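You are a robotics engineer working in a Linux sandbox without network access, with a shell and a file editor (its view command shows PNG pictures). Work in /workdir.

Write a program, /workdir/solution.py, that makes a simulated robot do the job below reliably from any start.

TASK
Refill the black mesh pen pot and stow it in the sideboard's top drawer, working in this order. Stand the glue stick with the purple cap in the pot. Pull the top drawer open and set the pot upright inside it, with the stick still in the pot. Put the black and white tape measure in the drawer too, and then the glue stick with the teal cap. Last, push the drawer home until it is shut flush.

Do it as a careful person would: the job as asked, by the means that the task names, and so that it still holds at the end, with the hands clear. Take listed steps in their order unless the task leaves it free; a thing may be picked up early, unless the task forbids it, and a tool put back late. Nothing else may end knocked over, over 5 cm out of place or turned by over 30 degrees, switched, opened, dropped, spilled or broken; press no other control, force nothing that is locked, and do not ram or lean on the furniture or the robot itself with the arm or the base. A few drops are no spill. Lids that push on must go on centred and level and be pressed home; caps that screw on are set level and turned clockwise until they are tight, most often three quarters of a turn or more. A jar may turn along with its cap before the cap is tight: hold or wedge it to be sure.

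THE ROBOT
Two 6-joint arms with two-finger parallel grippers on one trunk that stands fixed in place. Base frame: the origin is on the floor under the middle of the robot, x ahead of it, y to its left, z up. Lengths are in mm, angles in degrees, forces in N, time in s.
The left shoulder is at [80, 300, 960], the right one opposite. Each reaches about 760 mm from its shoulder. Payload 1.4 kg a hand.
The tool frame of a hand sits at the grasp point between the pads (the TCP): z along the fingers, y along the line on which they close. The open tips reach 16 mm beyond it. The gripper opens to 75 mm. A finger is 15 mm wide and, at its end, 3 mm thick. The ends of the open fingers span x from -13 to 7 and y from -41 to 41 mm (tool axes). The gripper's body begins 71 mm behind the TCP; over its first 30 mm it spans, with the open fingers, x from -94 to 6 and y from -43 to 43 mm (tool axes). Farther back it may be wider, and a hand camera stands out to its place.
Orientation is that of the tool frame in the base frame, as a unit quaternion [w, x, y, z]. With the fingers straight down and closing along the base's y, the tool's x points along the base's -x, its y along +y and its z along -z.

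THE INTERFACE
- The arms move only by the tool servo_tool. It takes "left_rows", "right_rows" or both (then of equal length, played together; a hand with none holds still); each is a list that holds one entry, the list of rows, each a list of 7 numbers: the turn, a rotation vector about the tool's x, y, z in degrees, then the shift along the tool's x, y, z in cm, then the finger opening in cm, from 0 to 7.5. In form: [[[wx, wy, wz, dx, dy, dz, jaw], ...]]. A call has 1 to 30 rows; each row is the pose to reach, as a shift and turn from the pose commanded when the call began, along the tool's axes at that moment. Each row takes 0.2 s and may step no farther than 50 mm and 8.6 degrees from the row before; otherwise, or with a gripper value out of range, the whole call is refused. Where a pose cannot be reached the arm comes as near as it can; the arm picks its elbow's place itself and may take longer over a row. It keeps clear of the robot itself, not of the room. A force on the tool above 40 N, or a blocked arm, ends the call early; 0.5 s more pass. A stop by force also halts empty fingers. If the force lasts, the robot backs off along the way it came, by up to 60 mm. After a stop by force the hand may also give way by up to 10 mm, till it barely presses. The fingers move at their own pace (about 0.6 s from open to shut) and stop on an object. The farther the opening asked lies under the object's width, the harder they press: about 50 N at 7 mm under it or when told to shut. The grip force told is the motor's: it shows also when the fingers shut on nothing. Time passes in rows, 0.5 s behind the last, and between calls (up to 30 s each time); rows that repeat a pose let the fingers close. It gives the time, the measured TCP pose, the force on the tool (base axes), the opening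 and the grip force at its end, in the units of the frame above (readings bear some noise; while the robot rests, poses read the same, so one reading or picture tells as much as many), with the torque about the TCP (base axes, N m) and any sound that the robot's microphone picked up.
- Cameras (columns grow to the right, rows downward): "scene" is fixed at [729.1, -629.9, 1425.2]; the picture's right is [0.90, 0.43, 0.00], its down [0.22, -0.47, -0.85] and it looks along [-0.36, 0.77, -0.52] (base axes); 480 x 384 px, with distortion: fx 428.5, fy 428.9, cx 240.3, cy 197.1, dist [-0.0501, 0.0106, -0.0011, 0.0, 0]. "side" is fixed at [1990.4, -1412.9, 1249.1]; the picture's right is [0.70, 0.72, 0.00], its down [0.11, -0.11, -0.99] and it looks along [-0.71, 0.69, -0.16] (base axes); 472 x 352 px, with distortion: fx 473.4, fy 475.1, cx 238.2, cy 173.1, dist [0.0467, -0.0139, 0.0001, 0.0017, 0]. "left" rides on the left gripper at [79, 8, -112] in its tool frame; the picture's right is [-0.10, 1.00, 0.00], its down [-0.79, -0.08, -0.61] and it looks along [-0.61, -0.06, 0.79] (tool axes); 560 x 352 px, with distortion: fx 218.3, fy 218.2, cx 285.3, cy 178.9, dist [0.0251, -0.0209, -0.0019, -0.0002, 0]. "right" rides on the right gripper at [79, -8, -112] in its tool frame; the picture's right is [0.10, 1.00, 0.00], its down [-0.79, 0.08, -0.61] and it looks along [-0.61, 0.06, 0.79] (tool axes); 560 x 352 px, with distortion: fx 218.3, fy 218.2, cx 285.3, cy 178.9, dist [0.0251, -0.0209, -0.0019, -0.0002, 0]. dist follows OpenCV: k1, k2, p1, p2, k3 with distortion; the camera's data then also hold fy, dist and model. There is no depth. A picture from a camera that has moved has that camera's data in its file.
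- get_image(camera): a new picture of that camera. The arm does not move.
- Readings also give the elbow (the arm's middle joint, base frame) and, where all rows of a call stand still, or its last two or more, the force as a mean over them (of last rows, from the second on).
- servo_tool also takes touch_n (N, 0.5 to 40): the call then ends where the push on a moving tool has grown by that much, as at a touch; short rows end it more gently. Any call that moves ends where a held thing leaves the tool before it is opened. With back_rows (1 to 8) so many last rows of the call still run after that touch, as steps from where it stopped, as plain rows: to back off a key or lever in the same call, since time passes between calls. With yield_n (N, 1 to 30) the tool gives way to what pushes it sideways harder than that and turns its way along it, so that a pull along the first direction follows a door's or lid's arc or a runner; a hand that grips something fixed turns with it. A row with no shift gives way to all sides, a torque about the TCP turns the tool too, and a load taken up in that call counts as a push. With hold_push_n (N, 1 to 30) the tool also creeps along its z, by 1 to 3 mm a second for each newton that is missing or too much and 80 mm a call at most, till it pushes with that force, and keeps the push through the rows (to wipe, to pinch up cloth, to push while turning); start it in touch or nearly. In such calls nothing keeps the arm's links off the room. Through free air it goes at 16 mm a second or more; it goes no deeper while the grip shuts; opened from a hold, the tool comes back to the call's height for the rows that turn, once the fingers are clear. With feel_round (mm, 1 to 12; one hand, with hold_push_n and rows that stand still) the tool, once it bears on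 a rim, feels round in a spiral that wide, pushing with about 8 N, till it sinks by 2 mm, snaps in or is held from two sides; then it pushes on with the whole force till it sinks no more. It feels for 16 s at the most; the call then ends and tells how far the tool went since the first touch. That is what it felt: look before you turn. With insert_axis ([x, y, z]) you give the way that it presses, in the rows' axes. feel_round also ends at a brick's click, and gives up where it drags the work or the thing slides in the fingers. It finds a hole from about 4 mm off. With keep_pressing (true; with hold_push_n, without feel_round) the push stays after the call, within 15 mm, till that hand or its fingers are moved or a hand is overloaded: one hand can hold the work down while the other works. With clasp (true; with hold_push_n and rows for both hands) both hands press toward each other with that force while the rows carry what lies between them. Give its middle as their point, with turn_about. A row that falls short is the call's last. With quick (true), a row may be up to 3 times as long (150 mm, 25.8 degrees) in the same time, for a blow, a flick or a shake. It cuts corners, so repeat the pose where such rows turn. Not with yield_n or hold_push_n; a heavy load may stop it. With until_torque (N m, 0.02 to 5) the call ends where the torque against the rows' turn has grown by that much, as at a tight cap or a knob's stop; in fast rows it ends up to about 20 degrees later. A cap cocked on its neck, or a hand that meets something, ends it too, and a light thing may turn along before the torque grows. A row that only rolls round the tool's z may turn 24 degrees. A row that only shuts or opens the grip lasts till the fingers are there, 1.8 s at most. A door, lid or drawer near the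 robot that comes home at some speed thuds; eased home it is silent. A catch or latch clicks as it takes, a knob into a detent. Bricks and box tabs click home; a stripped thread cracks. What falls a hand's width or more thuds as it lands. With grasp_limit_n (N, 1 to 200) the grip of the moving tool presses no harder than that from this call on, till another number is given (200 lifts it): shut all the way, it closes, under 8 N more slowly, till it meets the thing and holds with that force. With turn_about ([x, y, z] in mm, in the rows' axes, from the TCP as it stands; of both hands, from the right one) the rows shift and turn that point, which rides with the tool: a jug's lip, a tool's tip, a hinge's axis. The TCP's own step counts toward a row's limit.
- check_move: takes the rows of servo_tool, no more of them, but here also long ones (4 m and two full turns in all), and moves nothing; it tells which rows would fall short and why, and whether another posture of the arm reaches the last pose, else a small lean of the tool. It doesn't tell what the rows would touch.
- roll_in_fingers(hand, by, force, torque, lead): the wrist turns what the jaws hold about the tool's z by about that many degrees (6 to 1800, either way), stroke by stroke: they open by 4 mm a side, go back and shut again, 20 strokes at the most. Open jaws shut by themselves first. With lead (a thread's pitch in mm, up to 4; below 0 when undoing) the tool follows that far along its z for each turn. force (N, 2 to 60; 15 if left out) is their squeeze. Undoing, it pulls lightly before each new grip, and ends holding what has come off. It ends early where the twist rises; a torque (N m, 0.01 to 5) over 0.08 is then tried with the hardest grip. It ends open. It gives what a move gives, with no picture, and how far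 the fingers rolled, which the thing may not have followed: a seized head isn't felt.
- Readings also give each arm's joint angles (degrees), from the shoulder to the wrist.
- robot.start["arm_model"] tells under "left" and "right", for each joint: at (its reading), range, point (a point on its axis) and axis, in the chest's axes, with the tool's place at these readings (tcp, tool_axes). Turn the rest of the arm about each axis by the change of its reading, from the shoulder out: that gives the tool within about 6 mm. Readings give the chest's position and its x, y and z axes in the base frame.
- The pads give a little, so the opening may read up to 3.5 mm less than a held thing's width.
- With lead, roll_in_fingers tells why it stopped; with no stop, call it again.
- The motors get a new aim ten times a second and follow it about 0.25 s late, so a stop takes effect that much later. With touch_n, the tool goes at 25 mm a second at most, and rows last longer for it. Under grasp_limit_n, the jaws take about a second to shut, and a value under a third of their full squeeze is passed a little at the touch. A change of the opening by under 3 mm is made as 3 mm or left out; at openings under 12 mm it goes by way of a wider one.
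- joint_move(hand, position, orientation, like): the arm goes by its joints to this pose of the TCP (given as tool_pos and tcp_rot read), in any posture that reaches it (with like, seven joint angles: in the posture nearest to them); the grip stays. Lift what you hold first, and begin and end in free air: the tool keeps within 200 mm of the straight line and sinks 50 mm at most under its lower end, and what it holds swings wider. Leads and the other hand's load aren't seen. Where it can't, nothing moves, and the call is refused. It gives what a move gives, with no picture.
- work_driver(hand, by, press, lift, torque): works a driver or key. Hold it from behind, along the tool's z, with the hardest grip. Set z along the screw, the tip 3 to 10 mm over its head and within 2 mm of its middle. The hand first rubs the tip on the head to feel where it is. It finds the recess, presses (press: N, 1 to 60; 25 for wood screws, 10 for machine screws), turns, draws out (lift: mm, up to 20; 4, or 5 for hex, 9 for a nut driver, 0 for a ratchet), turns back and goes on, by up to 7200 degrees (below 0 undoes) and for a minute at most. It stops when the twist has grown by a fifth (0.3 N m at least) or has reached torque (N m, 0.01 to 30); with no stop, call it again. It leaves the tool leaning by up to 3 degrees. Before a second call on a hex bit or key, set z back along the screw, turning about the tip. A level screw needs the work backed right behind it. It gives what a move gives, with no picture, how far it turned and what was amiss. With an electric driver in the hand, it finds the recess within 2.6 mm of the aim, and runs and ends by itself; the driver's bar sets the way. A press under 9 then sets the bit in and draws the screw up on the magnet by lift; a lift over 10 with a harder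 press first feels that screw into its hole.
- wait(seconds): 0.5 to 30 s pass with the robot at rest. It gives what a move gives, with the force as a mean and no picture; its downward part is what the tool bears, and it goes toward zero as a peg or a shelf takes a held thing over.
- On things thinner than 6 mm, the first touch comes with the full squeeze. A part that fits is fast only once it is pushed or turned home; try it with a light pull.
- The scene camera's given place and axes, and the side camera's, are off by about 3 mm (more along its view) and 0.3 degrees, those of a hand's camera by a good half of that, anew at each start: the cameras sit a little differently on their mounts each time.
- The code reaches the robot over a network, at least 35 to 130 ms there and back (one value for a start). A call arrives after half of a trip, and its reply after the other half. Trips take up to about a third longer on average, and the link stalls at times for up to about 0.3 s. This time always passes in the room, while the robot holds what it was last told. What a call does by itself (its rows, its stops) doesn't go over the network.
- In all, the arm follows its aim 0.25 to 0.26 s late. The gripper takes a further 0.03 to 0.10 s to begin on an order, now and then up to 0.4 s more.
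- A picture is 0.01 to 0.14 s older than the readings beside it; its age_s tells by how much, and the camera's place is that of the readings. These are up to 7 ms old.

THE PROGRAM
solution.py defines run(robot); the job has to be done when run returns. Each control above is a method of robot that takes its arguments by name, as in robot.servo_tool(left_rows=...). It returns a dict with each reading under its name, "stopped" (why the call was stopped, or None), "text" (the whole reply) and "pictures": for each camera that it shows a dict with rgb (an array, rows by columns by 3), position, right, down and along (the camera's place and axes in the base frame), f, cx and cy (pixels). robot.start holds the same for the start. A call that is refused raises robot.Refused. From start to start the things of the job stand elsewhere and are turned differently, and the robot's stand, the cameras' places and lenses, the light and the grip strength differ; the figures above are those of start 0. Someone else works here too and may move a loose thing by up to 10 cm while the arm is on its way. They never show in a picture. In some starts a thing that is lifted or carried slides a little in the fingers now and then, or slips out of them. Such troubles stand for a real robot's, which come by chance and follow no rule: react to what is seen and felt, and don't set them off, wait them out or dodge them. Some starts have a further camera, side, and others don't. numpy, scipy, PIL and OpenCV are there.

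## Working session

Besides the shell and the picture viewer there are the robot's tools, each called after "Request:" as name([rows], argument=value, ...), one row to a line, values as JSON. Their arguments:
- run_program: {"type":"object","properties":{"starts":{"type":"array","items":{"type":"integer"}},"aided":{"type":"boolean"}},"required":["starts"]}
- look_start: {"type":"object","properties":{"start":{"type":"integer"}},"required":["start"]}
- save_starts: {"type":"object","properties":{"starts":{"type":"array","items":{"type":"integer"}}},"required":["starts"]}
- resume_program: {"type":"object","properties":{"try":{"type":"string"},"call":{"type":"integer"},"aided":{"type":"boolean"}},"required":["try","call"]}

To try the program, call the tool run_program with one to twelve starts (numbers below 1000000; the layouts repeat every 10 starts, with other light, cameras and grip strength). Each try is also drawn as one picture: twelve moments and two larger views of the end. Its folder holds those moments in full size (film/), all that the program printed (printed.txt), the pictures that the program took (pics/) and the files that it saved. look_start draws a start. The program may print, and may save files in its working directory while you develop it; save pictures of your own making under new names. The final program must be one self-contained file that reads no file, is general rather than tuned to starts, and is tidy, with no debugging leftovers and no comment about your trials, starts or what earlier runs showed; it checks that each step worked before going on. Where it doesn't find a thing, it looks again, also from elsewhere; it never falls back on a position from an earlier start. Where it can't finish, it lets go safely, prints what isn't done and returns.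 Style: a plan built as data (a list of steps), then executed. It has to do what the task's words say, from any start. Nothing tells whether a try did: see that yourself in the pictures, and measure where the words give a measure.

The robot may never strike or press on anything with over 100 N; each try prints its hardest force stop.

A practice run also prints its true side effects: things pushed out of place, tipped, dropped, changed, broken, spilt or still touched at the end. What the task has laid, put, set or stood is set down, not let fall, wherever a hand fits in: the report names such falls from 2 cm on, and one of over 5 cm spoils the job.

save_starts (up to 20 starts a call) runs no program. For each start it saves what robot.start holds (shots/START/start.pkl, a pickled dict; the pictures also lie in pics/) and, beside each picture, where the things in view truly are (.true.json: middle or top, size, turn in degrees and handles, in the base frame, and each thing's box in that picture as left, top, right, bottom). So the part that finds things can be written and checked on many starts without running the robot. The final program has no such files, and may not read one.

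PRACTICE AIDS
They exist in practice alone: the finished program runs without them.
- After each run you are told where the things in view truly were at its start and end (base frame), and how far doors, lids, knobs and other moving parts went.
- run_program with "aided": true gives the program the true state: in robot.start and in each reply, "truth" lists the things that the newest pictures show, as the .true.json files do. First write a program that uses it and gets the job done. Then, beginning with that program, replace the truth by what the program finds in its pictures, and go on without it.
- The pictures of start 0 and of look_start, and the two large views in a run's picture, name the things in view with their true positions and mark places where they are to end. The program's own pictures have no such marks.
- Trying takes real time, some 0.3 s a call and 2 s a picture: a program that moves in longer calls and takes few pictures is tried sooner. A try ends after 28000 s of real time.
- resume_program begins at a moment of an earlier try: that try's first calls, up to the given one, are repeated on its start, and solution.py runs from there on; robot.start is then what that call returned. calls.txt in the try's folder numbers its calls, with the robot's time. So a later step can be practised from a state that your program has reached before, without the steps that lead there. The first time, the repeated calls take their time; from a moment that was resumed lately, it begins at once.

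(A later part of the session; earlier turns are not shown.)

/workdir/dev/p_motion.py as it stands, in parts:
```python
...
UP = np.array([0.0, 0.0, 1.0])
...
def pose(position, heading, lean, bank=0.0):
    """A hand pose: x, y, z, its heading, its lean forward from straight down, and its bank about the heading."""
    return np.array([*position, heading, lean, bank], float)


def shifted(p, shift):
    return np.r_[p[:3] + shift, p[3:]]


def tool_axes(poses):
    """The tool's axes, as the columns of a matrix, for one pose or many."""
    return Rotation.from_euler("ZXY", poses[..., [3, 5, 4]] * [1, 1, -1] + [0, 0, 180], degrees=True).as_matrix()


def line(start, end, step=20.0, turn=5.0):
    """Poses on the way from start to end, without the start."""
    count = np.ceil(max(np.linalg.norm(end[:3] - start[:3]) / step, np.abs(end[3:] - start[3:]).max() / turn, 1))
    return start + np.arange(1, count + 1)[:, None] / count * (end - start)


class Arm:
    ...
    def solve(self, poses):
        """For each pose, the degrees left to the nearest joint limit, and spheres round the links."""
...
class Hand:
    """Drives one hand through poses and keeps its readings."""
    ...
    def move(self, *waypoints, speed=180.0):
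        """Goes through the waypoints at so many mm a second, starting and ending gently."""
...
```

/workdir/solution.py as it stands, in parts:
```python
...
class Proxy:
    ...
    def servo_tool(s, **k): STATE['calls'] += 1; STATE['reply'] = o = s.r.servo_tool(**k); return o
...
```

Request:
run_program(starts=[0,2,5,7], aided=true)

```text
start 0: the program ran to its end; ended at 354 s after 201 calls; force stops 0; side effects: pen pot was dropped, not set down; pen pot was let fall 6 cm into its place; picture: runs/015_start0/film.png
truly, at the start (base frame, mm): glue stick middle [565.0, 477.0, 848.0], turned -44.0 degrees; pen pot middle [601.0, 255.0, 849.0], turned 120.0 degrees; top craft sideboard drawer middle [675.0, 180.0, 630.0], slid to 0.0 (shut 0.0, open 308.0); tape measure middle [322.0, 447.0, 833.0], turned -5.0 degrees; glue stick middle [466.0, 487.0, 848.0], turned 131.0 degrees; sponge middle [445.0, 332.0, 816.0]; spray bottle middle [629.0, 516.0, 935.0], turned -45.0 degrees; hot glue stick middle [706.0, 185.0, 818.0], slid to 0.0 (shut 0.0, open 29.0); plywood gift tag middle [714.0, 389.0, 801.0], turned -49.0 degrees; spray bottle trigger middle [603.0, 542.0, 1025.0], turned to -0.0 degrees (shut 0.0, open 20.0); glue gun switch middle [729.0, 159.0, 838.0], slid to 0.0 (shut 0.0, open 10.0); cordless glue gun middle [733.0, 101.0, 818.0], turned -45.0 degrees; glue gun trigger middle [722.0, 114.0, 818.0], slid to -0.0 (shut 0.0, open 10.0); silicone glue mat middle [728.0, 106.0, 801.0], turned -135.0 degrees; plywood gift tag middle [806.0, 297.0, 801.0], turned -135.0 degrees
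truly, at the end (base frame, mm): glue stick middle [603.0, 274.0, 852.0], turned -132.0 degrees; pen pot middle [602.0, 273.0, 849.0], turned 129.0 degrees; top craft sideboard drawer middle [492.0, -3.0, 630.0], slid to 258.6 (shut 0.0, open 308.0); top craft sideboard drawer inside top [532.0, 37.0, 576.0], turned -45.0 degrees; tape measure middle [322.0, 447.0, 833.0], turned -5.0 degrees; glue stick middle [411.0, 483.0, 812.0], turned 88.0 degrees; sponge middle [445.0, 332.0, 816.0]; spray bottle trigger middle [603.0, 542.0, 1025.0], turned to -0.0 degrees (shut 0.0, open 20.0); spray bottle middle [629.0, 516.0, 935.0], turned -45.0 degrees
truly, parts that move: top craft sideboard drawer slides from 0 (shut) to 308 (open) mm: 0 at the start, 0 to 258.6 on the way, 258.6 at the end; hot glue stick slides from 0 (shut) to 29 (open) mm: 0 at the start, 0 to 0 on the way, 0 at the end; spray bottle trigger turns from 0 (shut) to 20 (open) degrees: -0 at the start, -0 to -0 on the way, -0 at the end; glue gun switch slides from 0 (shut) to 10 (open) mm: 0 at the start, 0 to 0 on the way, 0 at the end; glue gun trigger slides from 0 (shut) to 10 (open) mm: -0 at the start, -0 to -0 on the way, -0 at the end; middle craft sideboard drawer slides from 0 (shut) to 308 (open) mm: 0 at the start, 0 to 0 on the way, 0 at the end
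stand the purple glue stick in the pot: the purple stick slipped out of the fingers
set the pot in the drawer: the pot slipped out of the fingers
set the pot in the drawer: cannot get hold of the pot
set the pot in the drawer: cannot get hold of the pot
set the pot in the drawer: the left arm was stopped on its way
Not done: set the pot in the drawer; put the tape measure in the drawer; put the teal glue stick in the drawer; push the drawer shut; take the hands clear

start 2: the program ran to its end; ended at 34 s after 23 calls; force stops 0; side effects: none; picture: runs/015_start2/film.png
truly, at the start (base frame, mm): glue stick middle [554.0, 366.0, 848.0], turned 100.0 degrees; pen pot middle [485.0, 286.0, 849.0], turned -142.0 degrees; top craft sideboard drawer middle [604.0, 250.0, 630.0], slid to 0.0 (shut 0.0, open 308.0); tape measure middle [362.0, 511.0, 833.0], turned 62.0 degrees; glue stick middle [342.0, 582.0, 848.0], turned -118.0 degrees; sponge middle [375.0, 403.0, 816.0]; spray bottle trigger middle [533.0, 613.0, 1025.0], turned to -0.0 degrees (shut 0.0, open 20.0); spray bottle middle [559.0, 587.0, 935.0], turned -45.0 degrees; tip of the white bud sprig middle [383.0, -719.0, 726.0], turned to -0.0 degrees (shut 0.0, open 30.0)
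truly, at the end (base frame, mm): glue stick middle [543.0, 298.0, 813.0], turned 173.0 degrees; pen pot middle [485.0, 286.0, 849.0], turned -142.0 degrees; top craft sideboard drawer middle [604.0, 250.0, 630.0], slid to 0.0 (shut 0.0, open 308.0); tape measure middle [362.0, 511.0, 833.0], turned 62.0 degrees; glue stick middle [342.0, 582.0, 848.0], turned -118.0 degrees; sponge middle [375.0, 403.0, 816.0]; spray bottle trigger middle [533.0, 613.0, 1025.0], turned to -0.0 degrees (shut 0.0, open 20.0); spray bottle middle [559.0, 587.0, 935.0], turned -45.0 degrees
truly, parts that move: top craft sideboard drawer slides from 0 (shut) to 308 (open) mm: 0 at the start, 0 to 0 on the way, 0 at the end; spray bottle trigger turns from 0 (shut) to 20 (open) degrees: -0 at the start, -0 to -0 on the way, -0 at the end; tip of the white bud sprig turns from 0 (shut) to 30 (open) degrees: -0 at the start, -0 to -0 on the way, -0 at the end; hot glue stick slides from 0 (shut) to 29 (open) mm: 0 at the start, 0 to 0 on the way, 0 at the end; glue gun switch slides from 0 (shut) to 10 (open) mm: 0 at the start, 0 to 0 on the way, 0 at the end; glue gun trigger slides from 0 (shut) to 10 (open) mm: -0 at the start, -0 to -0 on the way, -0 at the end
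stand the purple glue stick in the pot: the purple stick slipped out of the fingers
stand the purple glue stick in the pot: the purple stick is out of reach
stand the purple glue stick in the pot: the purple stick is out of reach
stand the purple glue stick in the pot: the purple stick is out of reach
Not done: stand the purple glue stick in the pot; pull the top drawer open; set the pot in the drawer; put the tape measure in the drawer; put the teal glue stick in the drawer; push the drawer shut; take the hands clear

start 5: the program ran to its end; ended at 37 s after 24 calls; force stops 0; side effects: none; picture: runs/015_start5/film.png
truly, at the start (base frame, mm): glue stick middle [482.0, 421.0, 848.0], turned -102.0 degrees; pen pot middle [527.0, 244.0, 849.0], turned -132.0 degrees; top craft sideboard drawer middle [639.0, 215.0, 630.0], slid to 0.0 (shut 0.0, open 308.0); tape measure middle [396.0, 527.0, 833.0], turned 91.0 degrees; glue stick middle [525.0, 371.0, 848.0], turned 1.0 degrees; sponge middle [410.0, 368.0, 816.0]; spray bottle trigger middle [568.0, 577.0, 1025.0], turned to -0.0 degrees (shut 0.0, open 20.0); spray bottle middle [594.0, 552.0, 935.0], turned -45.0 degrees
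truly, at the end (base frame, mm): glue stick middle [416.0, 374.0, 844.0], turned -58.0 degrees; pen pot middle [527.0, 244.0, 849.0], turned -132.0 degrees; top craft sideboard drawer middle [639.0, 215.0, 630.0], slid to 0.0 (shut 0.0, open 308.0); tape measure middle [396.0, 527.0, 833.0], turned 91.0 degrees; glue stick middle [525.0, 371.0, 848.0], turned 1.0 degrees; sponge middle [409.0, 367.0, 816.0]; spray bottle trigger middle [568.0, 577.0, 1025.0], turned to -0.0 degrees (shut 0.0, open 20.0); spray bottle middle [594.0, 552.0, 935.0], turned -45.0 degrees
truly, parts that move: top craft sideboard drawer slides from 0 (shut) to 308 (open) mm: 0 at the start, 0 to 0 on the way, 0 at the end; spray bottle trigger turns from 0 (shut) to 20 (open) degrees: -0 at the start, -0 to -0 on the way, -0 at the end; hot glue stick slides from 0 (shut) to 29 (open) mm: 0 at the start, 0 to 0 on the way, 0 at the end; glue gun switch slides from 0 (shut) to 10 (open) mm: 0 at the start, 0 to 0 on the way, 0 at the end; glue gun trigger slides from 0 (shut) to 10 (open) mm: -0 at the start, -0 to -0 on the way, -0 at the end
stand the purple glue stick in the pot: the purple stick slipped out of the fingers
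stand the purple glue stick in the pot: the purple stick is out of reach
stand the purple glue stick in the pot: the purple stick is out of reach
stand the purple glue stick in the pot: the purple stick is out of reach
Not done: stand the purple glue stick in the pot; pull the top drawer open; set the pot in the drawer; put the tape measure in the drawer; put the teal glue stick in the drawer; push the drawer shut; take the hands clear

start 7: the program ran to its end; ended at 214 s after 119 calls; force stops 0; side effects: none; picture: runs/015_start7/film.png
truly, at the start (base frame, mm): glue stick middle [528.0, 493.0, 848.0], turned -143.0 degrees; pen pot middle [602.0, 397.0, 849.0], turned -37.0 degrees; top craft sideboard drawer middle [675.0, 250.0, 630.0], slid to 0.0 (shut 0.0, open 308.0); tape measure middle [274.0, 526.0, 833.0], turned -75.0 degrees; glue stick middle [411.0, 554.0, 848.0], turned 87.0 degrees; sponge middle [445.0, 403.0, 816.0]; spray bottle trigger middle [603.0, 613.0, 1025.0], turned to -0.0 degrees (shut 0.0, open 20.0); spray bottle middle [629.0, 587.0, 935.0], turned -45.0 degrees
truly, at the end (base frame, mm): glue stick middle [502.0, 466.0, 848.0], turned 103.0 degrees; pen pot middle [602.0, 397.0, 849.0], turned -37.0 degrees; top craft sideboard drawer middle [675.0, 250.0, 630.0], slid to 0.0 (shut 0.0, open 308.0); tape measure middle [274.0, 526.0, 833.0], turned -75.0 degrees; glue stick middle [411.0, 554.0, 848.0], turned 87.0 degrees; sponge middle [447.0, 405.0, 816.0]; spray bottle trigger middle [603.0, 613.0, 1025.0], turned to -0.0 degrees (shut 0.0, open 20.0); spray bottle middle [629.0, 587.0, 935.0], turned -45.0 degrees
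truly, parts that move: top craft sideboard drawer slides from 0 (shut) to 308 (open) mm: 0 at the start, 0 to 0 on the way, 0 at the end; spray bottle trigger turns from 0 (shut) to 20 (open) degrees: -0 at the start, -0 to -0 on the way, -0 at the end; hot glue stick slides from 0 (shut) to 29 (open) mm: 0 at the start, 0 to 0 on the way, 0 at the end; glue gun switch slides from 0 (shut) to 10 (open) mm: 0 at the start, 0 to 0 on the way, 0 at the end; glue gun trigger slides from 0 (shut) to 10 (open) mm: -0 at the start, -0 to -0 on the way, -0 at the end; left craft sideboard door turns from 0 (shut) to 108 (open) degrees: 0 at the start, 0 to 0 on the way, 0 at the end
stand the purple glue stick in the pot: the purple stick slipped out of the fingers
stand the purple glue stick in the pot: the left arm was stopped on its way
stand the purple glue stick in the pot: cannot get hold of the purple stick
stand the purple glue stick in the pot: cannot get hold of the purple stick
Not done: stand the purple glue stick in the pot; pull the top drawer open; set the pot in the drawer; put the tape measure in the drawer; put the teal glue stick in the drawer; push the drawer shut; take the hands clear
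```

```bash
cd /workdir && grep -a -v '   T ' runs/015_start0/log.txt | cut -c1-200 | awk '/INJECT/{f=1} f' | head -120
```

```text
 INJECT slip purple stick
 l #18 t29 aim [572.4 482.8 946.0 39.5 40.0 0.0] err [-0.8 -0.9 -9.7] F [3.2 0.7 -1.2] w42.5  
 l #19 t31 aim [572.4 482.8 1036.0 39.5 40.0 0.0] err [-0.6 -0.2 2.5] F [-6.7 -1.9 -3.9] w42.5  
 l #20 t33 aim [572.4 482.8 1036.0 39.5 40.0 0.0] err [-0.1 -0.0 3.9] F [-7.4 -2.8 -3.8] w0.0  
 l #21 t34 aim [572.4 482.8 1036.0 39.5 40.0 0.0] err [-0.1 -0.0 3.9] F [-6.7 -1.7 -2.7] w0.0  
 !! TROUBLE the purple stick slipped out of the fingers
=== fill_pot (purple stick)
> pick (purple stick,.)
 > seek (purple stick)
  > travel (left,[270.0 390.0 1040.0 20.0 20.0 0.0])
   l #22 t37 aim [270.0 390.0 1040.0 20.0 20.0 0.0] err [3.5 2.1 0.4] F [0.1 -1.4 -0.6] w0.0  
  > travel (right,[270.0 -390.0 1040.0 -20.0 20.0 0.0])
  snap 7 scene
  < spot (purple stick,.,[81.4 572.5 800.0 85.7 576.7 800.0]) True S(lying [465.7 528.3 800.0] yaw149 tilt0 q0.72) raw S([465.7 528.3 800.0] yaw149 tilt0 q0.72) droop [0.1 -2.1 -0.1]
 < plan_grasp (purple stick,.) (purple stick,form,148.5,-25,0,20) 
 > travel (left,[413.7 560.2 950.0 148.5 -25.0 0.0])
  l #24 t44 aim [413.7 560.2 950.0 148.5 -25.0 0.0] err [0.9 0.6 2.9] F [-2.5 -3.2 0.0] w47.8  
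 > look_over (purple stick)
  snap 8 left
  < spot (purple stick,.,[325.7 388.3 800.0 325.7 393.3 800.0]) True S(lying [460.6 528.9 785.2] yaw152 tilt0 q0.92) raw S([463.0 527.9 786.1] yaw152 tilt1 q0.92) droop [0.1 -2.1 -0.1]
  < spot (tape,.,[181.4 315.0 800.0 181.4 320.0 800.0]) False S([321.4 455.0 800.4] yaw-6 tilt0 q0.97) raw S([319.7 452.5 803.2] yaw-6 tilt1 q0.70) droop [0.1 -2.1 -0.1]
  < spot (teal stick,.,[328.1 352.8 800.0 328.1 357.8 800.0]) False S([468.1 492.8 797.2] yaw-146 tilt0 q0.77) raw S([387.7 494.5 791.7] yaw-40 tilt3 q0.34) droop [0.1 -2.1 -0.1]
  < spot (pot,.,[465.4 119.1 800.0 465.4 124.1 800.0]) False S([605.4 259.1 801.1] yaw-54 tilt0 q1.00) raw S([469.2 343.0 800.2] yaw-48 tilt0 q0.23) droop [0.1 -2.1 -0.1]
 < look_over  True 
 < plan_grasp (purple stick,.) (purple stick,form,152.3,-15,0,20) 
 > close_in ((purple stick,form,152.3,-15,0,20))
  > travel (left,[460.6 528.9 855.2 152.3 -15.0 0.0])
   l #26 t49 aim [460.6 528.9 855.2 152.3 -15.0 0.0] err [1.4 1.3 5.7] F [-0.7 0.1 1.3] w47.8  
  l #27 t51 aim [460.6 528.9 843.2 152.3 -15.0 0.0] err [1.9 1.5 6.7] F [-0.4 1.3 0.7] w47.8  
  l #28 t52 aim [458.7 527.4 836.5 152.3 -15.0 0.0] err [1.8 2.0 6.2] F [0.5 -0.5 2.3] w47.8  
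  snap 9 left
  < spot (purple stick,.,[440.6 508.9 800.0 440.6 513.9 800.0],0.4,form) True S(lying [466.6 525.2 794.8] yaw152 tilt0 q0.80) raw S([467.3 524.9 794.9] yaw152 tilt1 q0.80) droop [0.1 -2.1 -0.1]
  l #30 t54 aim [466.6 525.2 852.8 152.3 -15.0 0.0] err [-1.3 -1.8 -2.4] F [-2.5 -1.1 -1.2] w47.8  
  l #31 t55 aim [468.0 526.9 855.1 152.3 -15.0 0.0] err [-0.3 -0.9 0.2] F [-1.9 -2.1 -0.5] w47.8  
  l #32 t56 aim [466.9 526.1 852.6 152.3 -15.0 0.0] err [1.1 0.3 2.5] F [0.0 0.7 0.4] w47.8  
  snap 10 left
  < spot (purple stick,.,[446.6 505.2 800.0 446.6 510.2 800.0],0.4,form) True S(lying [465.8 525.5 795.7] yaw152 tilt0 q0.82) raw S([466.8 524.8 795.7] yaw152 tilt1 q0.82) droop [0.1 -2.1 -0.1]
  l #34 t58 aim [465.8 525.5 815.7 152.3 -15.0 0.0] err [3.1 1.7 7.6] F [0.1 0.9 1.4] w47.8  
  l #35 t59 aim [462.8 523.8 808.2 152.3 -15.0 0.0] err [3.7 1.5 8.5] F [-0.1 0.8 3.7] w47.8  
  snap 11 left
  < spot (purple stick,.,[445.8 505.5 800.0 445.8 510.5 800.0],0.4,form) True S(lying [468.1 524.3 796.2] yaw152 tilt0 q0.84) raw S([467.9 524.4 796.2] yaw152 tilt0 q0.84) droop [0.1 -2.1 -0.1]
 < close_in  True 
 l #37 t62 aim [462.8 523.8 808.2 152.3 -15.0 0.0] err [2.4 -0.7 7.9] F [0.1 1.1 3.4] w23.6  
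 l #38 t64 aim [462.8 523.8 838.2 152.3 -15.0 0.0] err [-2.9 -3.8 -10.6] F [0.6 1.2 -3.5] w23.6   H[glu [31.1 3.6 14.2]/89] H[glu [-29.7 55.0 9.8]/90]
 l #39 t66 aim [436.6 509.2 938.2 152.3 -15.0 0.0] err [-0.9 -2.5 -8.9] F [0.2 -0.2 -2.9] w23.6   H[glu [31.2 3.5 13.9]/89]
> stand_up ()
 > travel (left,[563.6 484.2 988.0 80.1 75.0 0.0])
  l #41 t74 aim [563.6 484.2 988.0 80.1 75.0 0.0] err [-1.3 -1.3 1.0] F [-5.3 -0.1 -1.5] w23.6   H[glu [32.8 1.2 12.9]/2]
 l #42 t77 aim [563.6 484.2 918.0 80.1 75.0 0.0] err [1.1 -1.0 6.1] F [0.7 -1.1 1.1] w23.6   H[glu [31.8 1.8 13.2]/2]
 l #43 t78 aim [562.4 485.2 911.9 80.1 75.0 0.0] err [1.5 -1.5 6.2] F [-0.1 -1.5 1.2] w23.6   H[glu [31.9 1.0 12.8]/2]
 > set_down ((purple stick,form,80.1,75,0.0,78.0),[563.6 484.2 800.0])
  l #44 t79 aim [562.4 485.2 898.0 80.1 75.0 0.0] err [1.6 -1.3 5.9] F [0.9 -1.2 1.9] w23.6   H[glu [31.5 1.1 13.5]/2]
  l #45 t80 aim [562.4 485.2 894.0 80.1 75.0 0.0] err [1.2 -0.9 5.9] F [0.7 -1.5 2.5] w23.6   H[glu [31.6 1.6 13.1]/2]
  l #46 t82 aim [562.4 485.2 890.0 80.1 75.0 0.0] err [0.5 -1.0 5.7] F [0.4 -0.1 1.7] w23.6   H[glu [32.3 1.9 13.3]/2]
  l #47 t83 aim [562.4 485.2 886.0 80.1 75.0 0.0] err [1.1 -0.7 5.6] F [-0.1 -1.1 1.3] w23.6   H[glu [32.3 1.5 13.1]/2]
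  l #48 t84 aim [562.4 485.2 882.0 80.1 75.0 0.0] err [0.6 -1.2 4.6] F [0.3 0.1 1.0] w23.6   H[glu [31.3 1.9 13.2]/2]
  l #49 t85 aim [562.4 485.2 878.0 80.1 75.0 0.0] err [1.4 -1.1 5.5] F [0.3 -1.5 1.4] w23.6   H[glu [32.1 1.8 13.4]/2]
  l #50 t86 aim [562.4 485.2 874.0 80.1 75.0 0.0] err [2.4 -0.8 8.7] F [-0.2 -0.1 2.3] w23.6   H[glu [31.4 1.1 13.0]/2]
  l #51 t87 aim [562.4 485.2 870.0 80.1 75.0 0.0] err [3.5 -0.2 12.8] F [-0.9 -1.2 3.6] w23.6   H[glu [31.5 1.5 13.2]/2]
  l #52 t88 aim [562.4 485.2 866.0 80.1 75.0 0.0] err [4.3 0.1 16.4] F [-1.3 -0.5 5.0] w23.6   H[glu [31.2 1.4 12.7]/3]
  l #53 t89 aim [562.4 485.2 872.0 80.1 75.0 0.0] err [4.2 0.3 10.8] F [0.2 -0.9 2.5] w23.6   H[glu [31.7 1.3 12.6]/3]
  l #54 t91 aim [562.4 485.2 872.0 80.1 75.0 0.0] err [4.1 -0.1 9.5] F [0.6 -0.2 1.1] w33.7   H[glu [30.4 0.8 16.1]/0]
  l #55 t93 aim [562.4 485.2 937.0 80.1 75.0 0.0] err [-1.4 -0.9 -9.5] F [-1.5 0.1 -1.3] w33.7  
> pick (purple stick,.)
 < plan_grasp (purple stick,.) (purple stick,form,40.1,40,0,86) 
 > travel (left,[500.9 431.4 950.0 40.1 40.0 0.0])
  l #56 t97 aim [500.9 431.4 950.0 40.1 40.0 0.0] err [-0.1 -1.8 -7.6] F [0.8 -1.0 -2.1] w61.5  
 > look_over (purple stick)
  snap 12 left
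  < spot (purple stick,.,[423.6 344.2 800.0 423.6 349.2 800.0]) True S([582.4 505.2 800.3] yaw-117 tilt0 q0.76) raw S([684.8 589.5 831.0] yaw137 tilt1 q0.57) droop [-0.1 -2.6 0.1]
  < spot (tape,.,[200.3 336.1 800.0 200.3 341.1 800.0]) False S([340.3 476.1 800.4] yaw-6 tilt0 q0.97) raw S([442.8 481.8 787.2] yaw-77 tilt0 q0.32) droop [-0.1 -2.6 0.1]
  < spot (teal stick,.,[347.0 373.8 800.0 347.0 378.8 800.0]) False S([487.0 513.8 797.2] yaw-146 tilt0 q0.77) raw S([372.0 558.8 788.0] yaw-143 tilt0 q0.24) droop [-0.1 -2.6 0.1]
  < spot (pot,.,[484.3 140.1 800.0 484.3 145.1 800.0]) False S([624.3 280.1 801.1] yaw-54 tilt0 q1.00) raw S([624.7 263.2 795.5] yaw-165 tilt3 q0.36) droop [-0.1 -2.6 0.1]
 < look_over  True 
 < plan_grasp (purple stick,.) (purple stick,form,41.4,40,0,86) 
 > close_in ((purple stick,form,41.4,40,0,86))
  > travel (left,[582.4 505.2 936.3 41.4 40.0 0.0])
   l #58 t100 aim [582.4 505.2 936.3 41.4 40.0 0.0] err [-0.2 -1.4 4.4] F [-6.8 -2.8 -1.2] w61.5  
  l #59 t102 aim [582.4 505.2 924.3 41.4 40.0 0.0] err [2.2 -0.6 10.5] F [-0.6 0.0 1.5] w61.5  
  l #60 t103 aim [580.2 505.9 913.7 41.4 40.0 0.0] err [2.9 -2.3 7.5] F [-4.6 -1.8 0.5] w61.7  
  l #61 t104 aim [579.5 507.5 916.8 41.4 40.0 0.0] err [3.0 -4.2 4.3] F [-3.0 -1.3 -1.1] w61.5  
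  snap 13 left
  < spot (purple stick,.,[562.4 485.2 800.0 562.4 490.2 800.0],0.4,form) True S([577.9 497.3 797.9] yaw-152 tilt0 q0.66) raw S([576.9 498.4 797.8] yaw-152 tilt1 q0.66) droop [0.2 -2.6 -0.2]
  l #63 t106 aim [577.9 497.3 921.9 41.4 40.0 0.0] err [2.5 2.4 -3.4] F [5.9 2.6 -0.1] w61.5  
  l #64 t107 aim [575.4 495.0 925.2 41.4 40.0 0.0] err [2.1 1.1 -7.3] F [5.0 1.8 0.4] w61.5  
  l #65 t108 aim [575.8 496.2 929.2 41.4 40.0 0.0] err [-1.1 -0.5 -12.0] F [0.8 0.3 -2.3] w61.5  
  snap 14 left
  < spot (purple stick,.,[557.9 477.3 800.0 557.9 482.3 800.0],0.4,form) True S([577.2 494.1 799.6] yaw-149 tilt0 q0.78) raw S([580.5 496.5 799.7] yaw-149 tilt2 q0.78) droop [0.1 -1.2 -0.1]
  l #67 t110 aim [577.2 494.1 885.6 41.4 40.0 0.0] err [1.1 0.7 8.3] F [-0.4 0.9 2.2] w61.5  
  l #68 t111 aim [576.1 493.4 877.3 41.4 40.0 0.0] err [0.6 0.7 7.3] F [0.3 0.5 1.8] w61.5  
  snap 15 left
  < spot (purple stick,.,[557.2 474.1 800.0 557.2 479.1 800.0],0.4,form) True S([579.4 496.2 797.6] yaw-113 tilt0 q0.67) raw S([578.5 494.5 797.6] yaw-113 tilt1 q0.67) droop [-0.1 -2.1 0.1]
 < close_in  True 
 l #70 t113 aim [576.1 493.4 877.3 41.4 40.0 0.0] err [0.5 0.9 7.2] F [-0.3 0.1 1.7] w23.3  
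 l #71 t116 aim [576.1 493.4 907.3 41.4 40.0 0.0] err [-3.9 -1.2 -14.0] F [-1.0 -0.5 -3.4] w23.3   H[glu [28.6 3.4 23.7]/3]
 l #72 t118 aim [548.0 482.9 1007.3 41.4 40.0 0.0] err [-0.6 0.3 -13.2] F [-0.1 0.7 -3.3] w23.3   H[glu [28.5 3.6 23.5]/3]
> travel (left,[489.5 209.8 1015.6 -2.0 40.0 0.0])
 l #73 t122 aim [489.5 209.8 1015.6 -2.0 40.0 0.0] err [-0.2 0.7 -5.4] F [3.6 -1.1 -0.1] w23.3   H[glu [27.9 1.4 22.7]/2]
> look_over (pot)
 snap 16 left
 < spot (pot,.,[484.3 140.1 800.0 484.3 145.1 800.0]) True S([600.1 254.5 797.4] yaw175 tilt0 q0.79) raw S([610.8 253.6 803.2] yaw175 tilt3 q0.79) droop [-0.2 -0.0 0.2]
 < spot (tape,.,[176.1 310.4 800.0 176.1 315.4 800.0]) False S([316.1 450.4 800.4] yaw-6 tilt0 q0.97) raw None droop [-0.2 -0.0 0.2]
 < spot (teal stick,.,[322.7 348.2 800.0 322.7 353.2 800.0]) False S([462.7 488.2 797.2] yaw-146 tilt0 q0.77) raw S([517.7 448.2 812.0] yaw175 tilt0 q0.24) droop [-0.2 -0.0 0.2]
< look_over  True 
l #75 t125 aim [544.9 211.4 1003.9 -2.0 40.0 0.0] err [-2.5 -0.6 0.2] F [-5.2 -0.3 -2.7] w23.3   H[glu [28.2 0.2 22.1]/2]
l #76 t126 aim [547.4 212.0 1003.7 -2.0 40.0 0.0] err [-2.2 -0.4 -0.0] F [-4.6 0.9 -3.1] w23.3   H[glu [27.8 0.4 22.0]/2]
snap 17 left
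< spot (pot,.,[580.1 234.5 800.0 580.1 239.5 800.0],0.3) True S([601.0 258.3 798.2] yaw-180 tilt0 q0.64) raw S([605.8 252.6 798.4] yaw-180 tilt2 q0.64) droop [-1.0 1.0 0.8]
l #78 t128 aim [601.0 258.3 1000.7 -2.0 40.0 0.0] err [-1.6 -1.6 0.7] F [-6.9 1.0 -2.9] w23.3   H[glu [27.0 0.3 22.2]/2]
> set_down ((purple stick,form,-2.0,40,0.0,84.5),[601.0 258.3 804.0])
 l #79 t131 aim [601.0 258.3 955.7 -2.0 40.0 0.0] err [-1.0 -0.6 -0.0] F [3.3 -1.1 2.1] w23.3   H[glu [27.5 1.2 22.3]/2]
 l #80 t133 aim [601.0 258.3 910.7 -2.0 40.0 0.0] err [-0.8 -0.8 5.4] F [-2.1 0.0 1.2] w23.3   H[glu [28.2 1.5 22.2]/2] H[pen [42.6 -2.1 51.9]/0]
 l #81 t134 aim [601.0 258.3 906.7 -2.0 40.0 0.0] err [-0.3 -0.8 6.1] F [-0.2 -0.3 1.6] w23.3   H[glu [27.6 1.4 22.2]/2] H[pen [40.9 -2.2 48.9]/0]
 l #82 t135 aim [601.0 258.3 902.7 -2.0 40.0 0.0] err [-0.6 -1.0 5.3] F [0.3 0.4 1.7] w23.3   H[glu [27.5 1.7 22.6]/2] H[pen [37.5 -1.9 45.5]/0]
 l #83 t136 aim [601.0 258.3 898.7 -2.0 40.0 0.0] err [-0.1 -0.7 6.1] F [0.4 -1.2 1.7] w23.3   H[glu [27.7 1.3 22.1]/2] H[pen [35.8 -2.4 42.8]/0]
 l #84 t137 aim [601.0 258.3 894.7 -2.0 40.0 0.0] err [-0.2 -0.7 5.3] F [0.7 0.6 1.8] w23.3   H[glu [27.8 1.4 22.3]/2] H[pen [32.7 -2.3 39.2]/0]
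 l #85 t138 aim [601.0 258.3 890.7 -2.0 40.0 0.0] err [-0.7 -0.9 5.1] F [0.1 0.1 1.2] w23.3   H[glu [27.3 1.6 22.5]/2] H[pen [29.6 -2.1 36.3]/0]
 l #86 t139 aim [601.0 258.3 886.7 -2.0 40.0 0.0] err [-0.4 -0.6 5.3] F [0.3 -0.3 1.1] w23.3   H[glu [27.6 1.3 22.5]/2] H[pen [27.4 -2.5 33.2]/0]
 l #87 t140 aim [601.0 258.3 882.7 -2.0 40.0 0.0] err [-0.7 -0.7 5.1] F [0.2 -0.7 1.6] w23.3   H[glu [27.3 1.4 22.5]/2] H[pen [24.4 -2.4 30.2]/0]
 l #88 t141 aim [601.0 258.3 878.7 -2.0 40.0 0.0] err [1.8 -1.0 8.7] F [0.7 -0.8 2.9] w23.3   H[glu [27.6 1.7 21.6]/2] H[pen [26.4 -2.1 28.0]/0]
```

View /workdir/runs/015_start0/film.png

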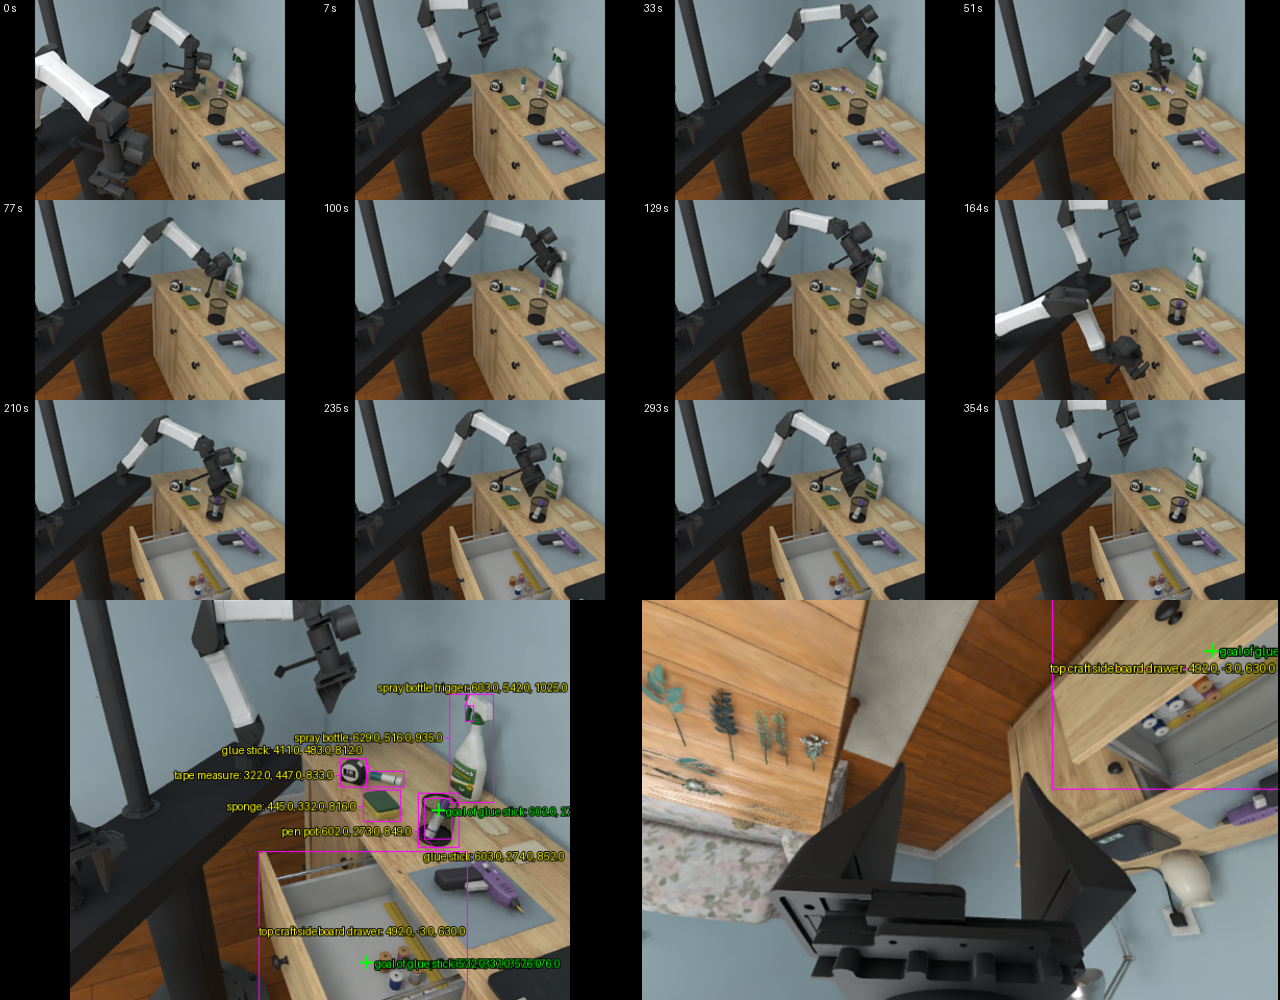

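```bash
cd /workdir && grep -a -v '   T ' runs/015_start0/log.txt | cut -c1-190 | awk '/INJECT slip pot/{f=1} f' | grep -v 'spot (t' | head -70
```

```text
 INJECT slip pot
 l #129 t214 aim [583.6 293.0 953.1 25.4 30.0 0.0] err [-5.7 1.2 -5.4] F [3.0 -1.2 0.9] w24.5  
 l #130 t215 aim [583.6 293.0 1043.1 25.4 30.0 0.0] err [0.0 0.3 -23.7] F [-1.9 0.3 0.9] w24.5  
 l #131 t217 aim [583.6 293.0 1043.1 25.4 30.0 0.0] err [0.0 0.5 -23.4] F [-0.7 1.0 0.6] w0.0  
 l #132 t218 aim [583.6 293.0 1043.1 25.4 30.0 0.0] err [0.0 0.5 -23.5] F [-0.2 0.0 1.0] w0.0  
 !! TROUBLE the pot slipped out of the fingers
=== stow (pot,(70,135))
> pick (pot,.)
 > seek (pot)
  > travel (left,[270.0 390.0 1040.0 20.0 20.0 0.0])
   l #133 t222 aim [270.0 390.0 1040.0 20.0 20.0 0.0] err [2.2 0.8 -27.2] F [1.1 -0.2 1.5] w0.0  
  > travel (right,[270.0 -390.0 1040.0 -20.0 20.0 0.0])
  snap 27 scene
  < spot (pot,.,[79.3 570.4 800.0 83.5 574.6 800.0]) True S([601.7 279.1 801.3] yaw-55 tilt0 q0.94) raw S([601.7 279.1 801.3] yaw-55 tilt1 q0.94) droop [-0.5 1.6 0.7]
 < plan_grasp (pot,.) (pot,form,27.8,30,42,91) 
 > travel (left,[543.3 295.8 951.3 27.8 30.0 0.0])
  l #135 t226 aim [543.3 295.8 951.3 27.8 30.0 0.0] err [-3.3 0.7 -26.0] F [-7.7 1.6 -0.8] w28.1  
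 > look_over (pot)
  snap 28 left
  < spot (pot,.,[461.7 139.1 800.0 461.7 144.1 800.0]) True S([605.0 272.8 798.9] yaw-164 tilt0 q0.64) raw S([603.3 272.6 798.1] yaw-164 tilt1 q0.64) droop [-0.3 1.1 0.6]
  < spot_stick_in_pot (.) True [20.0 16.8 0.0] raw S([624.9 278.5 792.9] yaw-0 tilt7 q0.42)
 < look_over  True 
 < plan_grasp (pot,.) (pot,form,27.1,30,42,91) 
 > close_in ((pot,form,27.1,30,42,91))
  > travel (left,[585.8 310.2 939.9 27.1 30.0 0.0])
   l #137 t229 aim [585.8 310.2 939.9 27.1 30.0 0.0] err [-1.0 -0.9 -22.9] F [-5.8 -0.8 -1.4] w28.1  
  l #138 t231 aim [585.8 310.2 927.9 27.1 30.0 0.0] err [0.1 -0.9 -19.6] F [1.1 -0.2 2.5] w28.1  
 < close_in  False 
 l #139 t233 aim [585.8 310.2 997.9 27.1 30.0 0.0] err [-1.8 -0.7 -23.4] F [-7.4 -0.8 -3.3] w28.1  
 < plan_grasp (pot,.) (pot,form,27.1,30,42,91) 
 > travel (left,[546.8 290.2 948.9 27.1 30.0 0.0])
  l #140 t235 aim [546.8 290.2 948.9 27.1 30.0 0.0] err [-1.2 0.3 -32.2] F [6.5 -0.1 0.1] w28.1  
 > look_over (pot)
  snap 29 left
  < spot (pot,.,[465.0 132.8 800.0 465.0 137.8 800.0]) True S([604.9 272.1 799.2] yaw-161 tilt0 q0.63) raw S([604.8 272.5 799.1] yaw-161 tilt0 q0.63) droop [-0.2 1.1 0.5]
  < spot_stick_in_pot (.) False [20.0 16.8 0.0] raw S([623.1 286.8 794.2] yaw-0 tilt0 q0.40)
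 < look_over  True 
 < plan_grasp (pot,.) (pot,form,27.1,30,42,91) 
 > close_in ((pot,form,27.1,30,42,91))
  > travel (left,[585.8 309.5 940.2 27.1 30.0 0.0])
   l #142 t238 aim [585.8 309.5 940.2 27.1 30.0 0.0] err [-1.4 -0.7 -23.0] F [-4.4 -0.6 0.5] w28.1  
  l #143 t240 aim [585.8 309.5 928.2 27.1 30.0 0.0] err [0.3 -0.6 -20.1] F [0.9 -0.3 1.9] w28.1  
 < close_in  False 
 l #144 t242 aim [585.8 309.5 998.2 27.1 30.0 0.0] err [-1.2 -0.2 -24.1] F [-7.7 0.0 -3.1] w28.1  
 < plan_grasp (pot,.) (pot,form,27.1,30,42,91) 
 > travel (left,[546.8 289.6 949.2 27.1 30.0 0.0])
  l #145 t245 aim [546.8 289.6 949.2 27.1 30.0 0.0] err [-1.0 0.3 -32.1] F [6.7 -0.1 0.3] w28.1  
 > look_over (pot)
  snap 30 left
  < spot (pot,.,[464.9 132.1 800.0 464.9 137.1 800.0]) True S([604.5 272.2 799.2] yaw-155 tilt0 q0.63) raw S([604.8 272.4 799.3] yaw-155 tilt0 q0.63) droop [-0.2 1.3 0.5]
  < spot_stick_in_pot (.) False [20.0 16.8 0.0] raw S([610.3 283.5 803.9] yaw-0 tilt1 q0.40)
 < look_over  True 
 < plan_grasp (pot,.) (pot,form,27.1,30,42,91) 
 > close_in ((pot,form,27.1,30,42,91))
  > travel (left,[585.3 309.6 940.2 27.1 30.0 0.0])
   l #147 t248 aim [585.3 309.6 940.2 27.1 30.0 0.0] err [-1.3 -1.2 -23.8] F [-6.3 0.8 -1.7] w28.1  
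  l #148 t250 aim [585.3 309.6 928.2 27.1 30.0 0.0] err [0.1 -0.6 -19.4] F [0.2 0.3 1.7] w28.1  
 < close_in  False 
 l #149 t252 aim [585.3 309.6 998.2 27.1 30.0 0.0] err [-1.0 -0.5 -24.2] F [-3.5 -0.6 -1.6] w28.1  
 < plan_grasp (pot,.) (pot,form,27.1,30,42,91) 
 > travel (left,[546.3 289.6 949.2 27.1 30.0 0.0])
  l #150 t254 aim [546.3 289.6 949.2 27.1 30.0 0.0] err [-1.2 1.2 -32.7] F [5.9 0.3 1.5] w28.1  
 > look_over (pot)
  snap 31 left
  < spot (pot,.,[464.5 132.2 800.0 464.5 137.2 800.0]) True S([604.8 272.3 799.0] yaw-155 tilt0 q0.63) raw S([604.4 272.1 798.9] yaw-155 tilt0 q0.63) droop [-0.2 1.1 0.5]
  < spot_stick_in_pot (.) False [20.0 16.8 0.0] raw S([608.1 276.6 804.4] yaw-0 tilt6 q0.38)
 < look_over  True 
 < plan_grasp (pot,.) (pot,form,27.1,30,42,91) 
 > close_in ((pot,form,27.1,30,42,91))
  > travel (left,[585.7 309.7 940.0 27.1 30.0 0.0])
```

```bash
cd /workdir && for s in 2 5; do grep -a -v '   T ' runs/015_start$s/log.txt | cut -c1-190 | awk '/INJECT/{f=1} f' | head -24; done;  grep -a -v '   T ' runs/015_start7/log.txt | cut -c1-170 | awk '/INJECT/{f=1} f' | grep -v 'spot (t\|spot (pot'| head -60
```

```text
 INJECT slip purple stick
 l #18 t27 aim [555.5 362.0 939.7 27.0 20.0 0.0] err [-2.3 0.3 -9.9] F [3.3 0.6 -0.9] w43.5  
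 l #19 t29 aim [555.5 362.0 1029.7 27.0 20.0 0.0] err [-0.4 1.0 -36.1] F [-3.1 -0.3 0.3] w43.5   RESYNC
 l #20 t30 aim [555.1 363.0 993.6 27.0 20.8 -0.4] err [3.3 0.4 4.1] F [-0.9 0.6 1.1] w0.0  
 l #21 t31 aim [558.4 363.4 997.7 27.1 22.0 -0.8] err [0.0 -0.1 -0.1] F [-0.7 0.8 0.6] w0.0  
 !! TROUBLE the purple stick slipped out of the fingers
=== fill_pot (purple stick)
> pick (purple stick,.)
 > seek (purple stick)
  > travel (left,[270.0 390.0 1040.0 20.0 20.0 0.0])
   l #22 t34 aim [270.0 390.0 1040.0 20.0 20.0 0.0] err [-4.2 -3.3 -10.3] F [0.3 -0.2 -4.0] w0.0  
  > travel (right,[270.0 -390.0 1040.0 -20.0 20.0 0.0])
  snap 7 scene
  < spot (purple stick,.,[4.9 638.5 800.0 9.1 642.7 800.0]) True S(lying [534.9 273.4 800.1] yaw-97 tilt0 q0.87) raw S([534.9 273.4 800.1] yaw-97 tilt0 q0.87) droop [2.0 -6.4 -0.7]
  !! TROUBLE the purple stick is out of reach
=== fill_pot (purple stick)
> pick (purple stick,.)
  !! TROUBLE the purple stick is out of reach
=== fill_pot (purple stick)
> pick (purple stick,.)
  !! TROUBLE the purple stick is out of reach
> travel (left,[270.0 390.0 1040.0 20.0 20.0 0.0])
> travel (right,[270.0 -390.0 1040.0 -20.0 20.0 0.0])
 INJECT slip purple stick
 l #19 t29 aim [485.8 425.3 951.9 -33.4 25.0 0.0] err [-2.3 0.1 -9.2] F [2.1 1.0 -1.0] w43.8  
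 l #20 t31 aim [485.8 425.3 1041.9 -33.4 25.0 0.0] err [11.9 3.9 5.6] F [-7.0 -2.8 -5.9] w43.8  
 l #21 t33 aim [485.8 425.3 1041.9 -33.4 25.0 0.0] err [12.3 4.1 5.8] F [-2.4 -1.5 -3.3] w0.0  
 l #22 t34 aim [485.8 425.3 1041.9 -33.4 25.0 0.0] err [12.4 4.2 5.8] F [-1.4 -2.0 -1.2] w0.0  
 !! TROUBLE the purple stick slipped out of the fingers
=== fill_pot (purple stick)
> pick (purple stick,.)
 > seek (purple stick)
  > travel (left,[270.0 390.0 1040.0 20.0 20.0 0.0])
   l #23 t37 aim [270.0 390.0 1040.0 20.0 20.0 0.0] err [2.4 -1.7 0.1] F [3.3 0.3 3.0] w0.0  
  > travel (right,[270.0 -390.0 1040.0 -20.0 20.0 0.0])
  snap 7 scene
  < spot (purple stick,.,[46.3 615.3 800.0 50.6 619.5 800.0]) True S(lying [396.9 400.1 799.9] yaw-148 tilt0 q0.89) raw S([396.9 400.1 799.9] yaw-148 tilt0 q0.89) droop [4.0 3.0 -2.3]
  !! TROUBLE the purple stick is out of reach
=== fill_pot (purple stick)
> pick (purple stick,.)
  !! TROUBLE the purple stick is out of reach
=== fill_pot (purple stick)
> pick (purple stick,.)
  !! TROUBLE the purple stick is out of reach
> travel (left,[270.0 390.0 1040.0 20.0 20.0 0.0])
> travel (right,[270.0 -390.0 1040.0 -20.0 20.0 0.0])
 INJECT slip purple stick
 l #22 t33 aim [535.3 496.1 951.9 12.5 40.0 0.0] err [-1.1 0.3 -12.1] F [-0.5 -0.4 -2.3] w43.2  
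 l #23 t35 aim [535.3 496.1 1041.9 12.5 40.0 0.0] err [0.5 -0.8 2.9] F [-5.8 -3.1 -3.1] w43.2  
 l #24 t37 aim [535.3 496.1 1041.9 12.5 40.0 0.0] err [1.6 -0.7 2.7] F [0.2 -0.1 0.3] w0.0  
 l #25 t38 aim [535.3 496.1 1041.9 12.5 40.0 0.0] err [1.6 -0.7 2.6] F [-0.1 0.0 0.3] w0.0  
 !! TROUBLE the purple stick slipped out of the fingers
=== fill_pot (purple stick)
> pick (purple stick,.)
 > seek (purple stick)
  > travel (left,[270.0 390.0 1040.0 20.0 20.0 0.0])
   l #26 t41 aim [270.0 390.0 1040.0 20.0 20.0 0.0] err [1.2 0.9 0.5] F [1.7 0.7 2.3] w0.0  
  > travel (right,[270.0 -390.0 1040.0 -20.0 20.0 0.0])
  snap 8 scene
  < spot (purple stick,.,[82.7 638.1 800.0 86.9 642.4 800.0]) True S(lying [414.7 484.1 799.8] yaw-173 tilt0 q0.70) raw S([414.7 484.1 799.8] yaw-173 tilt0 q0.70) droop [
 < plan_grasp (purple stick,.) (purple stick,form,6.9,45,0,20) 
 > travel (left,[181.8 456.1 949.8 6.9 45.0 0.0])
  l #28 t44 aim [181.8 456.1 949.8 6.9 45.0 0.0] err [0.4 4.2 2.7] F [1.4 2.2 1.3] w47.6  
 > look_over (purple stick)
  snap 9 left
  < spot (purple stick,.,[274.7 344.1 800.0 274.7 349.1 800.0]) True S(lying [417.8 499.9 802.1] yaw-178 tilt0 q0.82) raw S([419.9 500.1 805.5] yaw-178 tilt1 q0.82) droop
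 < look_over  True 
 < plan_grasp (purple stick,.) (purple stick,form,2.1,20,0,20) 
 > close_in ((purple stick,form,2.1,20,0,20))
  > travel (left,[417.8 499.9 872.1 2.1 20.0 0.0])
   l #30 t49 aim [417.8 499.9 872.1 2.1 20.0 0.0] err [-6.2 -0.3 2.0] F [-2.3 -0.6 0.2] w47.6  
  l #31 t50 aim [417.8 499.9 860.1 2.1 20.0 0.0] err [1.0 0.9 6.7] F [-0.7 0.3 0.9] w47.6  
  l #32 t52 aim [416.7 498.9 853.4 2.1 20.0 0.0] err [1.3 0.9 5.7] F [-0.8 -0.2 1.7] w47.6  
  snap 10 left
  < spot (purple stick,.,[397.8 479.9 800.0 397.8 484.9 800.0],0.4,form) True S(lying [418.3 489.4 798.6] yaw-176 tilt0 q0.81) raw S([422.6 489.6 798.7] yaw-176 tilt4 q0.
  l #34 t53 aim [418.3 489.4 856.6 2.1 20.0 0.0] err [0.5 0.4 -0.2] F [1.6 2.0 0.4] w47.6  
  snap 11 left
  < spot (purple stick,.,[398.3 469.4 800.0 398.3 474.4 800.0],0.4,form) True S(lying [418.4 489.7 798.2] yaw-177 tilt0 q0.83) raw S([423.0 490.1 798.3] yaw-177 tilt5 q0.
  l #36 t55 aim [418.4 489.7 818.2 2.1 20.0 0.0] err [3.3 1.5 6.5] F [0.4 1.6 2.0] w47.6  
  l #37 t56 aim [415.2 488.2 811.6 2.1 20.0 0.0] err [5.0 2.4 8.8] F [2.6 1.4 4.6] w47.6  
  l #38 t57 aim [413.4 487.2 809.4 2.1 20.0 0.0] err [6.6 3.3 10.9] F [1.5 0.7 6.0] w47.6  
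  snap 12 left
  < spot (purple stick,.,[398.4 469.7 800.0 398.4 474.7 800.0],0.4,form) True S(lying [414.5 491.7 803.6] yaw-177 tilt0 q0.57) raw S([415.1 491.7 803.4] yaw-177 tilt2 q0.
  l #40 t59 aim [414.5 491.7 823.6 2.1 20.0 0.0] err [1.2 -1.4 -0.9] F [-1.1 -1.3 0.0] w47.6  
  snap 13 left
  < spot (purple stick,.,[394.5 471.7 800.0 394.5 476.7 800.0],0.4,form) True S(lying [417.1 492.3 801.1] yaw-177 tilt0 q0.59) raw S([418.4 492.3 801.3] yaw-177 tilt3 q0.
 < close_in  True 
 l #42 t61 aim [414.5 491.7 823.6 2.1 20.0 0.0] err [-0.1 -1.6 -0.5] F [-3.0 -2.5 0.9] w23.7  
 l #43 t63 aim [414.5 491.7 853.6 2.1 20.0 0.0] err [-3.5 -3.3 -8.9] F [0.3 0.5 -2.5] w23.7   H[glu [-23.4 -6.4 20.5]/88] H[glu [-3.7 65.5 -3.1]/0]
 l #44 t66 aim [388.2 477.5 953.6 2.1 20.0 0.0] err [-2.0 -2.4 -7.1] F [0.0 -0.8 -1.9] w23.7   H[glu [-23.4 -5.1 20.2]/88]
> stand_up ()
 > travel (left,[500.0 461.0 988.0 -84.9 -70.0 0.0])
  l #46 t70 aim [500.0 461.0 988.0 -84.9 -70.0 0.0] err [-154.3 -37.8 -18.2] F [-1.5 -0.7 0.6] w23.7   H[glu [-27.0 0.6 15.5]/45] RESYNC
  !! TROUBLE the left arm was stopped on its way
=== fill_pot (purple stick)
> stand_up ()
 > travel (left,[500.0 461.0 988.0 -99.9 -70.0 0.0])
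  l #47 t75 aim [500.0 461.0 988.0 -99.9 -70.0 0.0] err [5.2 -2.5 -12.6] F [4.1 -2.0 -0.7] w23.7   H[glu [-29.3 3.7 16.6]/3]
 l #48 t78 aim [500.0 461.0 918.0 -99.9 -70.0 0.0] err [-1.9 1.6 9.8] F [-2.2 0.3 0.9] w23.7   H[glu [-29.1 3.9 16.1]/2]
 l #49 t78 aim [501.9 459.4 908.2 -99.9 -70.0 0.0] err [-3.7 2.7 9.6] F [-1.5 0.7 0.2] w23.7   H[glu [-27.9 3.9 16.2]/2]
 > set_down ((purple stick,form,-99.9,-70,0.0,78.0),[500.0 461.0 800.0])
  l #50 t80 aim [501.9 459.4 898.0 -99.9 -70.0 0.0] err [-2.2 2.4 11.0] F [-0.7 0.4 1.3] w23.4   H[glu [-28.1 3.2 16.5]/2]
  l #51 t80 aim [501.9 459.4 894.0 -99.9 -70.0 0.0] err [-2.6 2.1 9.2] F [-2.9 1.8 1.6] w23.4   H[glu [-28.1 2.7 16.8]/2]
  l #52 t82 aim [501.9 459.4 890.0 -99.9 -70.0 0.0] err [-2.1 2.1 11.4] F [-1.2 0.1 1.9] w23.4   H[glu [-28.3 3.0 16.9]/2]
  l #53 t83 aim [501.9 459.4 886.0 -99.9 -70.0 0.0] err [-2.0 2.4 13.9] F [-2.1 -1.0 2.3] w23.4   H[glu [-27.7 2.7 17.2]/2]
  l #54 t84 aim [501.9 459.4 882.0 -99.9 -70.0 0.0] err [-1.1 3.4 18.0] F [2.6 -1.3 2.8] w23.4   H[glu [-28.3 3.7 16.2]/1]
```

```bash
cd /workdir && cat dev/p_motion.py > solution.py && cat >> solution.py <<'EOF'

def run(robot):
    h = Hand(robot, "left")
    h.move(shifted(h.aim, 120 * UP), pose((583, 293, 953), 25, 30))
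    chunk = line(h.aim, shifted(h.aim, 140 * UP))
    turns = Rotation.from_matrix(h.aim_axes.T @ tool_axes(chunk)).as_rotvec(degrees=True)
    shifts = (chunk[:, :3] - h.aim[:3]) @ h.aim_axes / 10
    rows = np.c_[turns, shifts, np.full(len(chunk), 7.5)].tolist()
    print(chunk[:, 2], h.arm.solve(chunk)[0])
    r = robot.check_move(left_rows=[rows]); print({k: v for k, v in r.items() if k != 'pictures'})
    r = robot.check_move(left_rows=[rows[:2]]); print({k: v for k, v in r.items() if k != 'pictures'})
    r = robot.servo_tool(left_rows=[rows]); print({k: v for k, v in r.items() if k != 'pictures'})
    r = robot.servo_tool(left_rows=[[[0,0,0,0,0,0,7.5]]*2]); print(r['text'])
EOF
```

```text
(no output)
```

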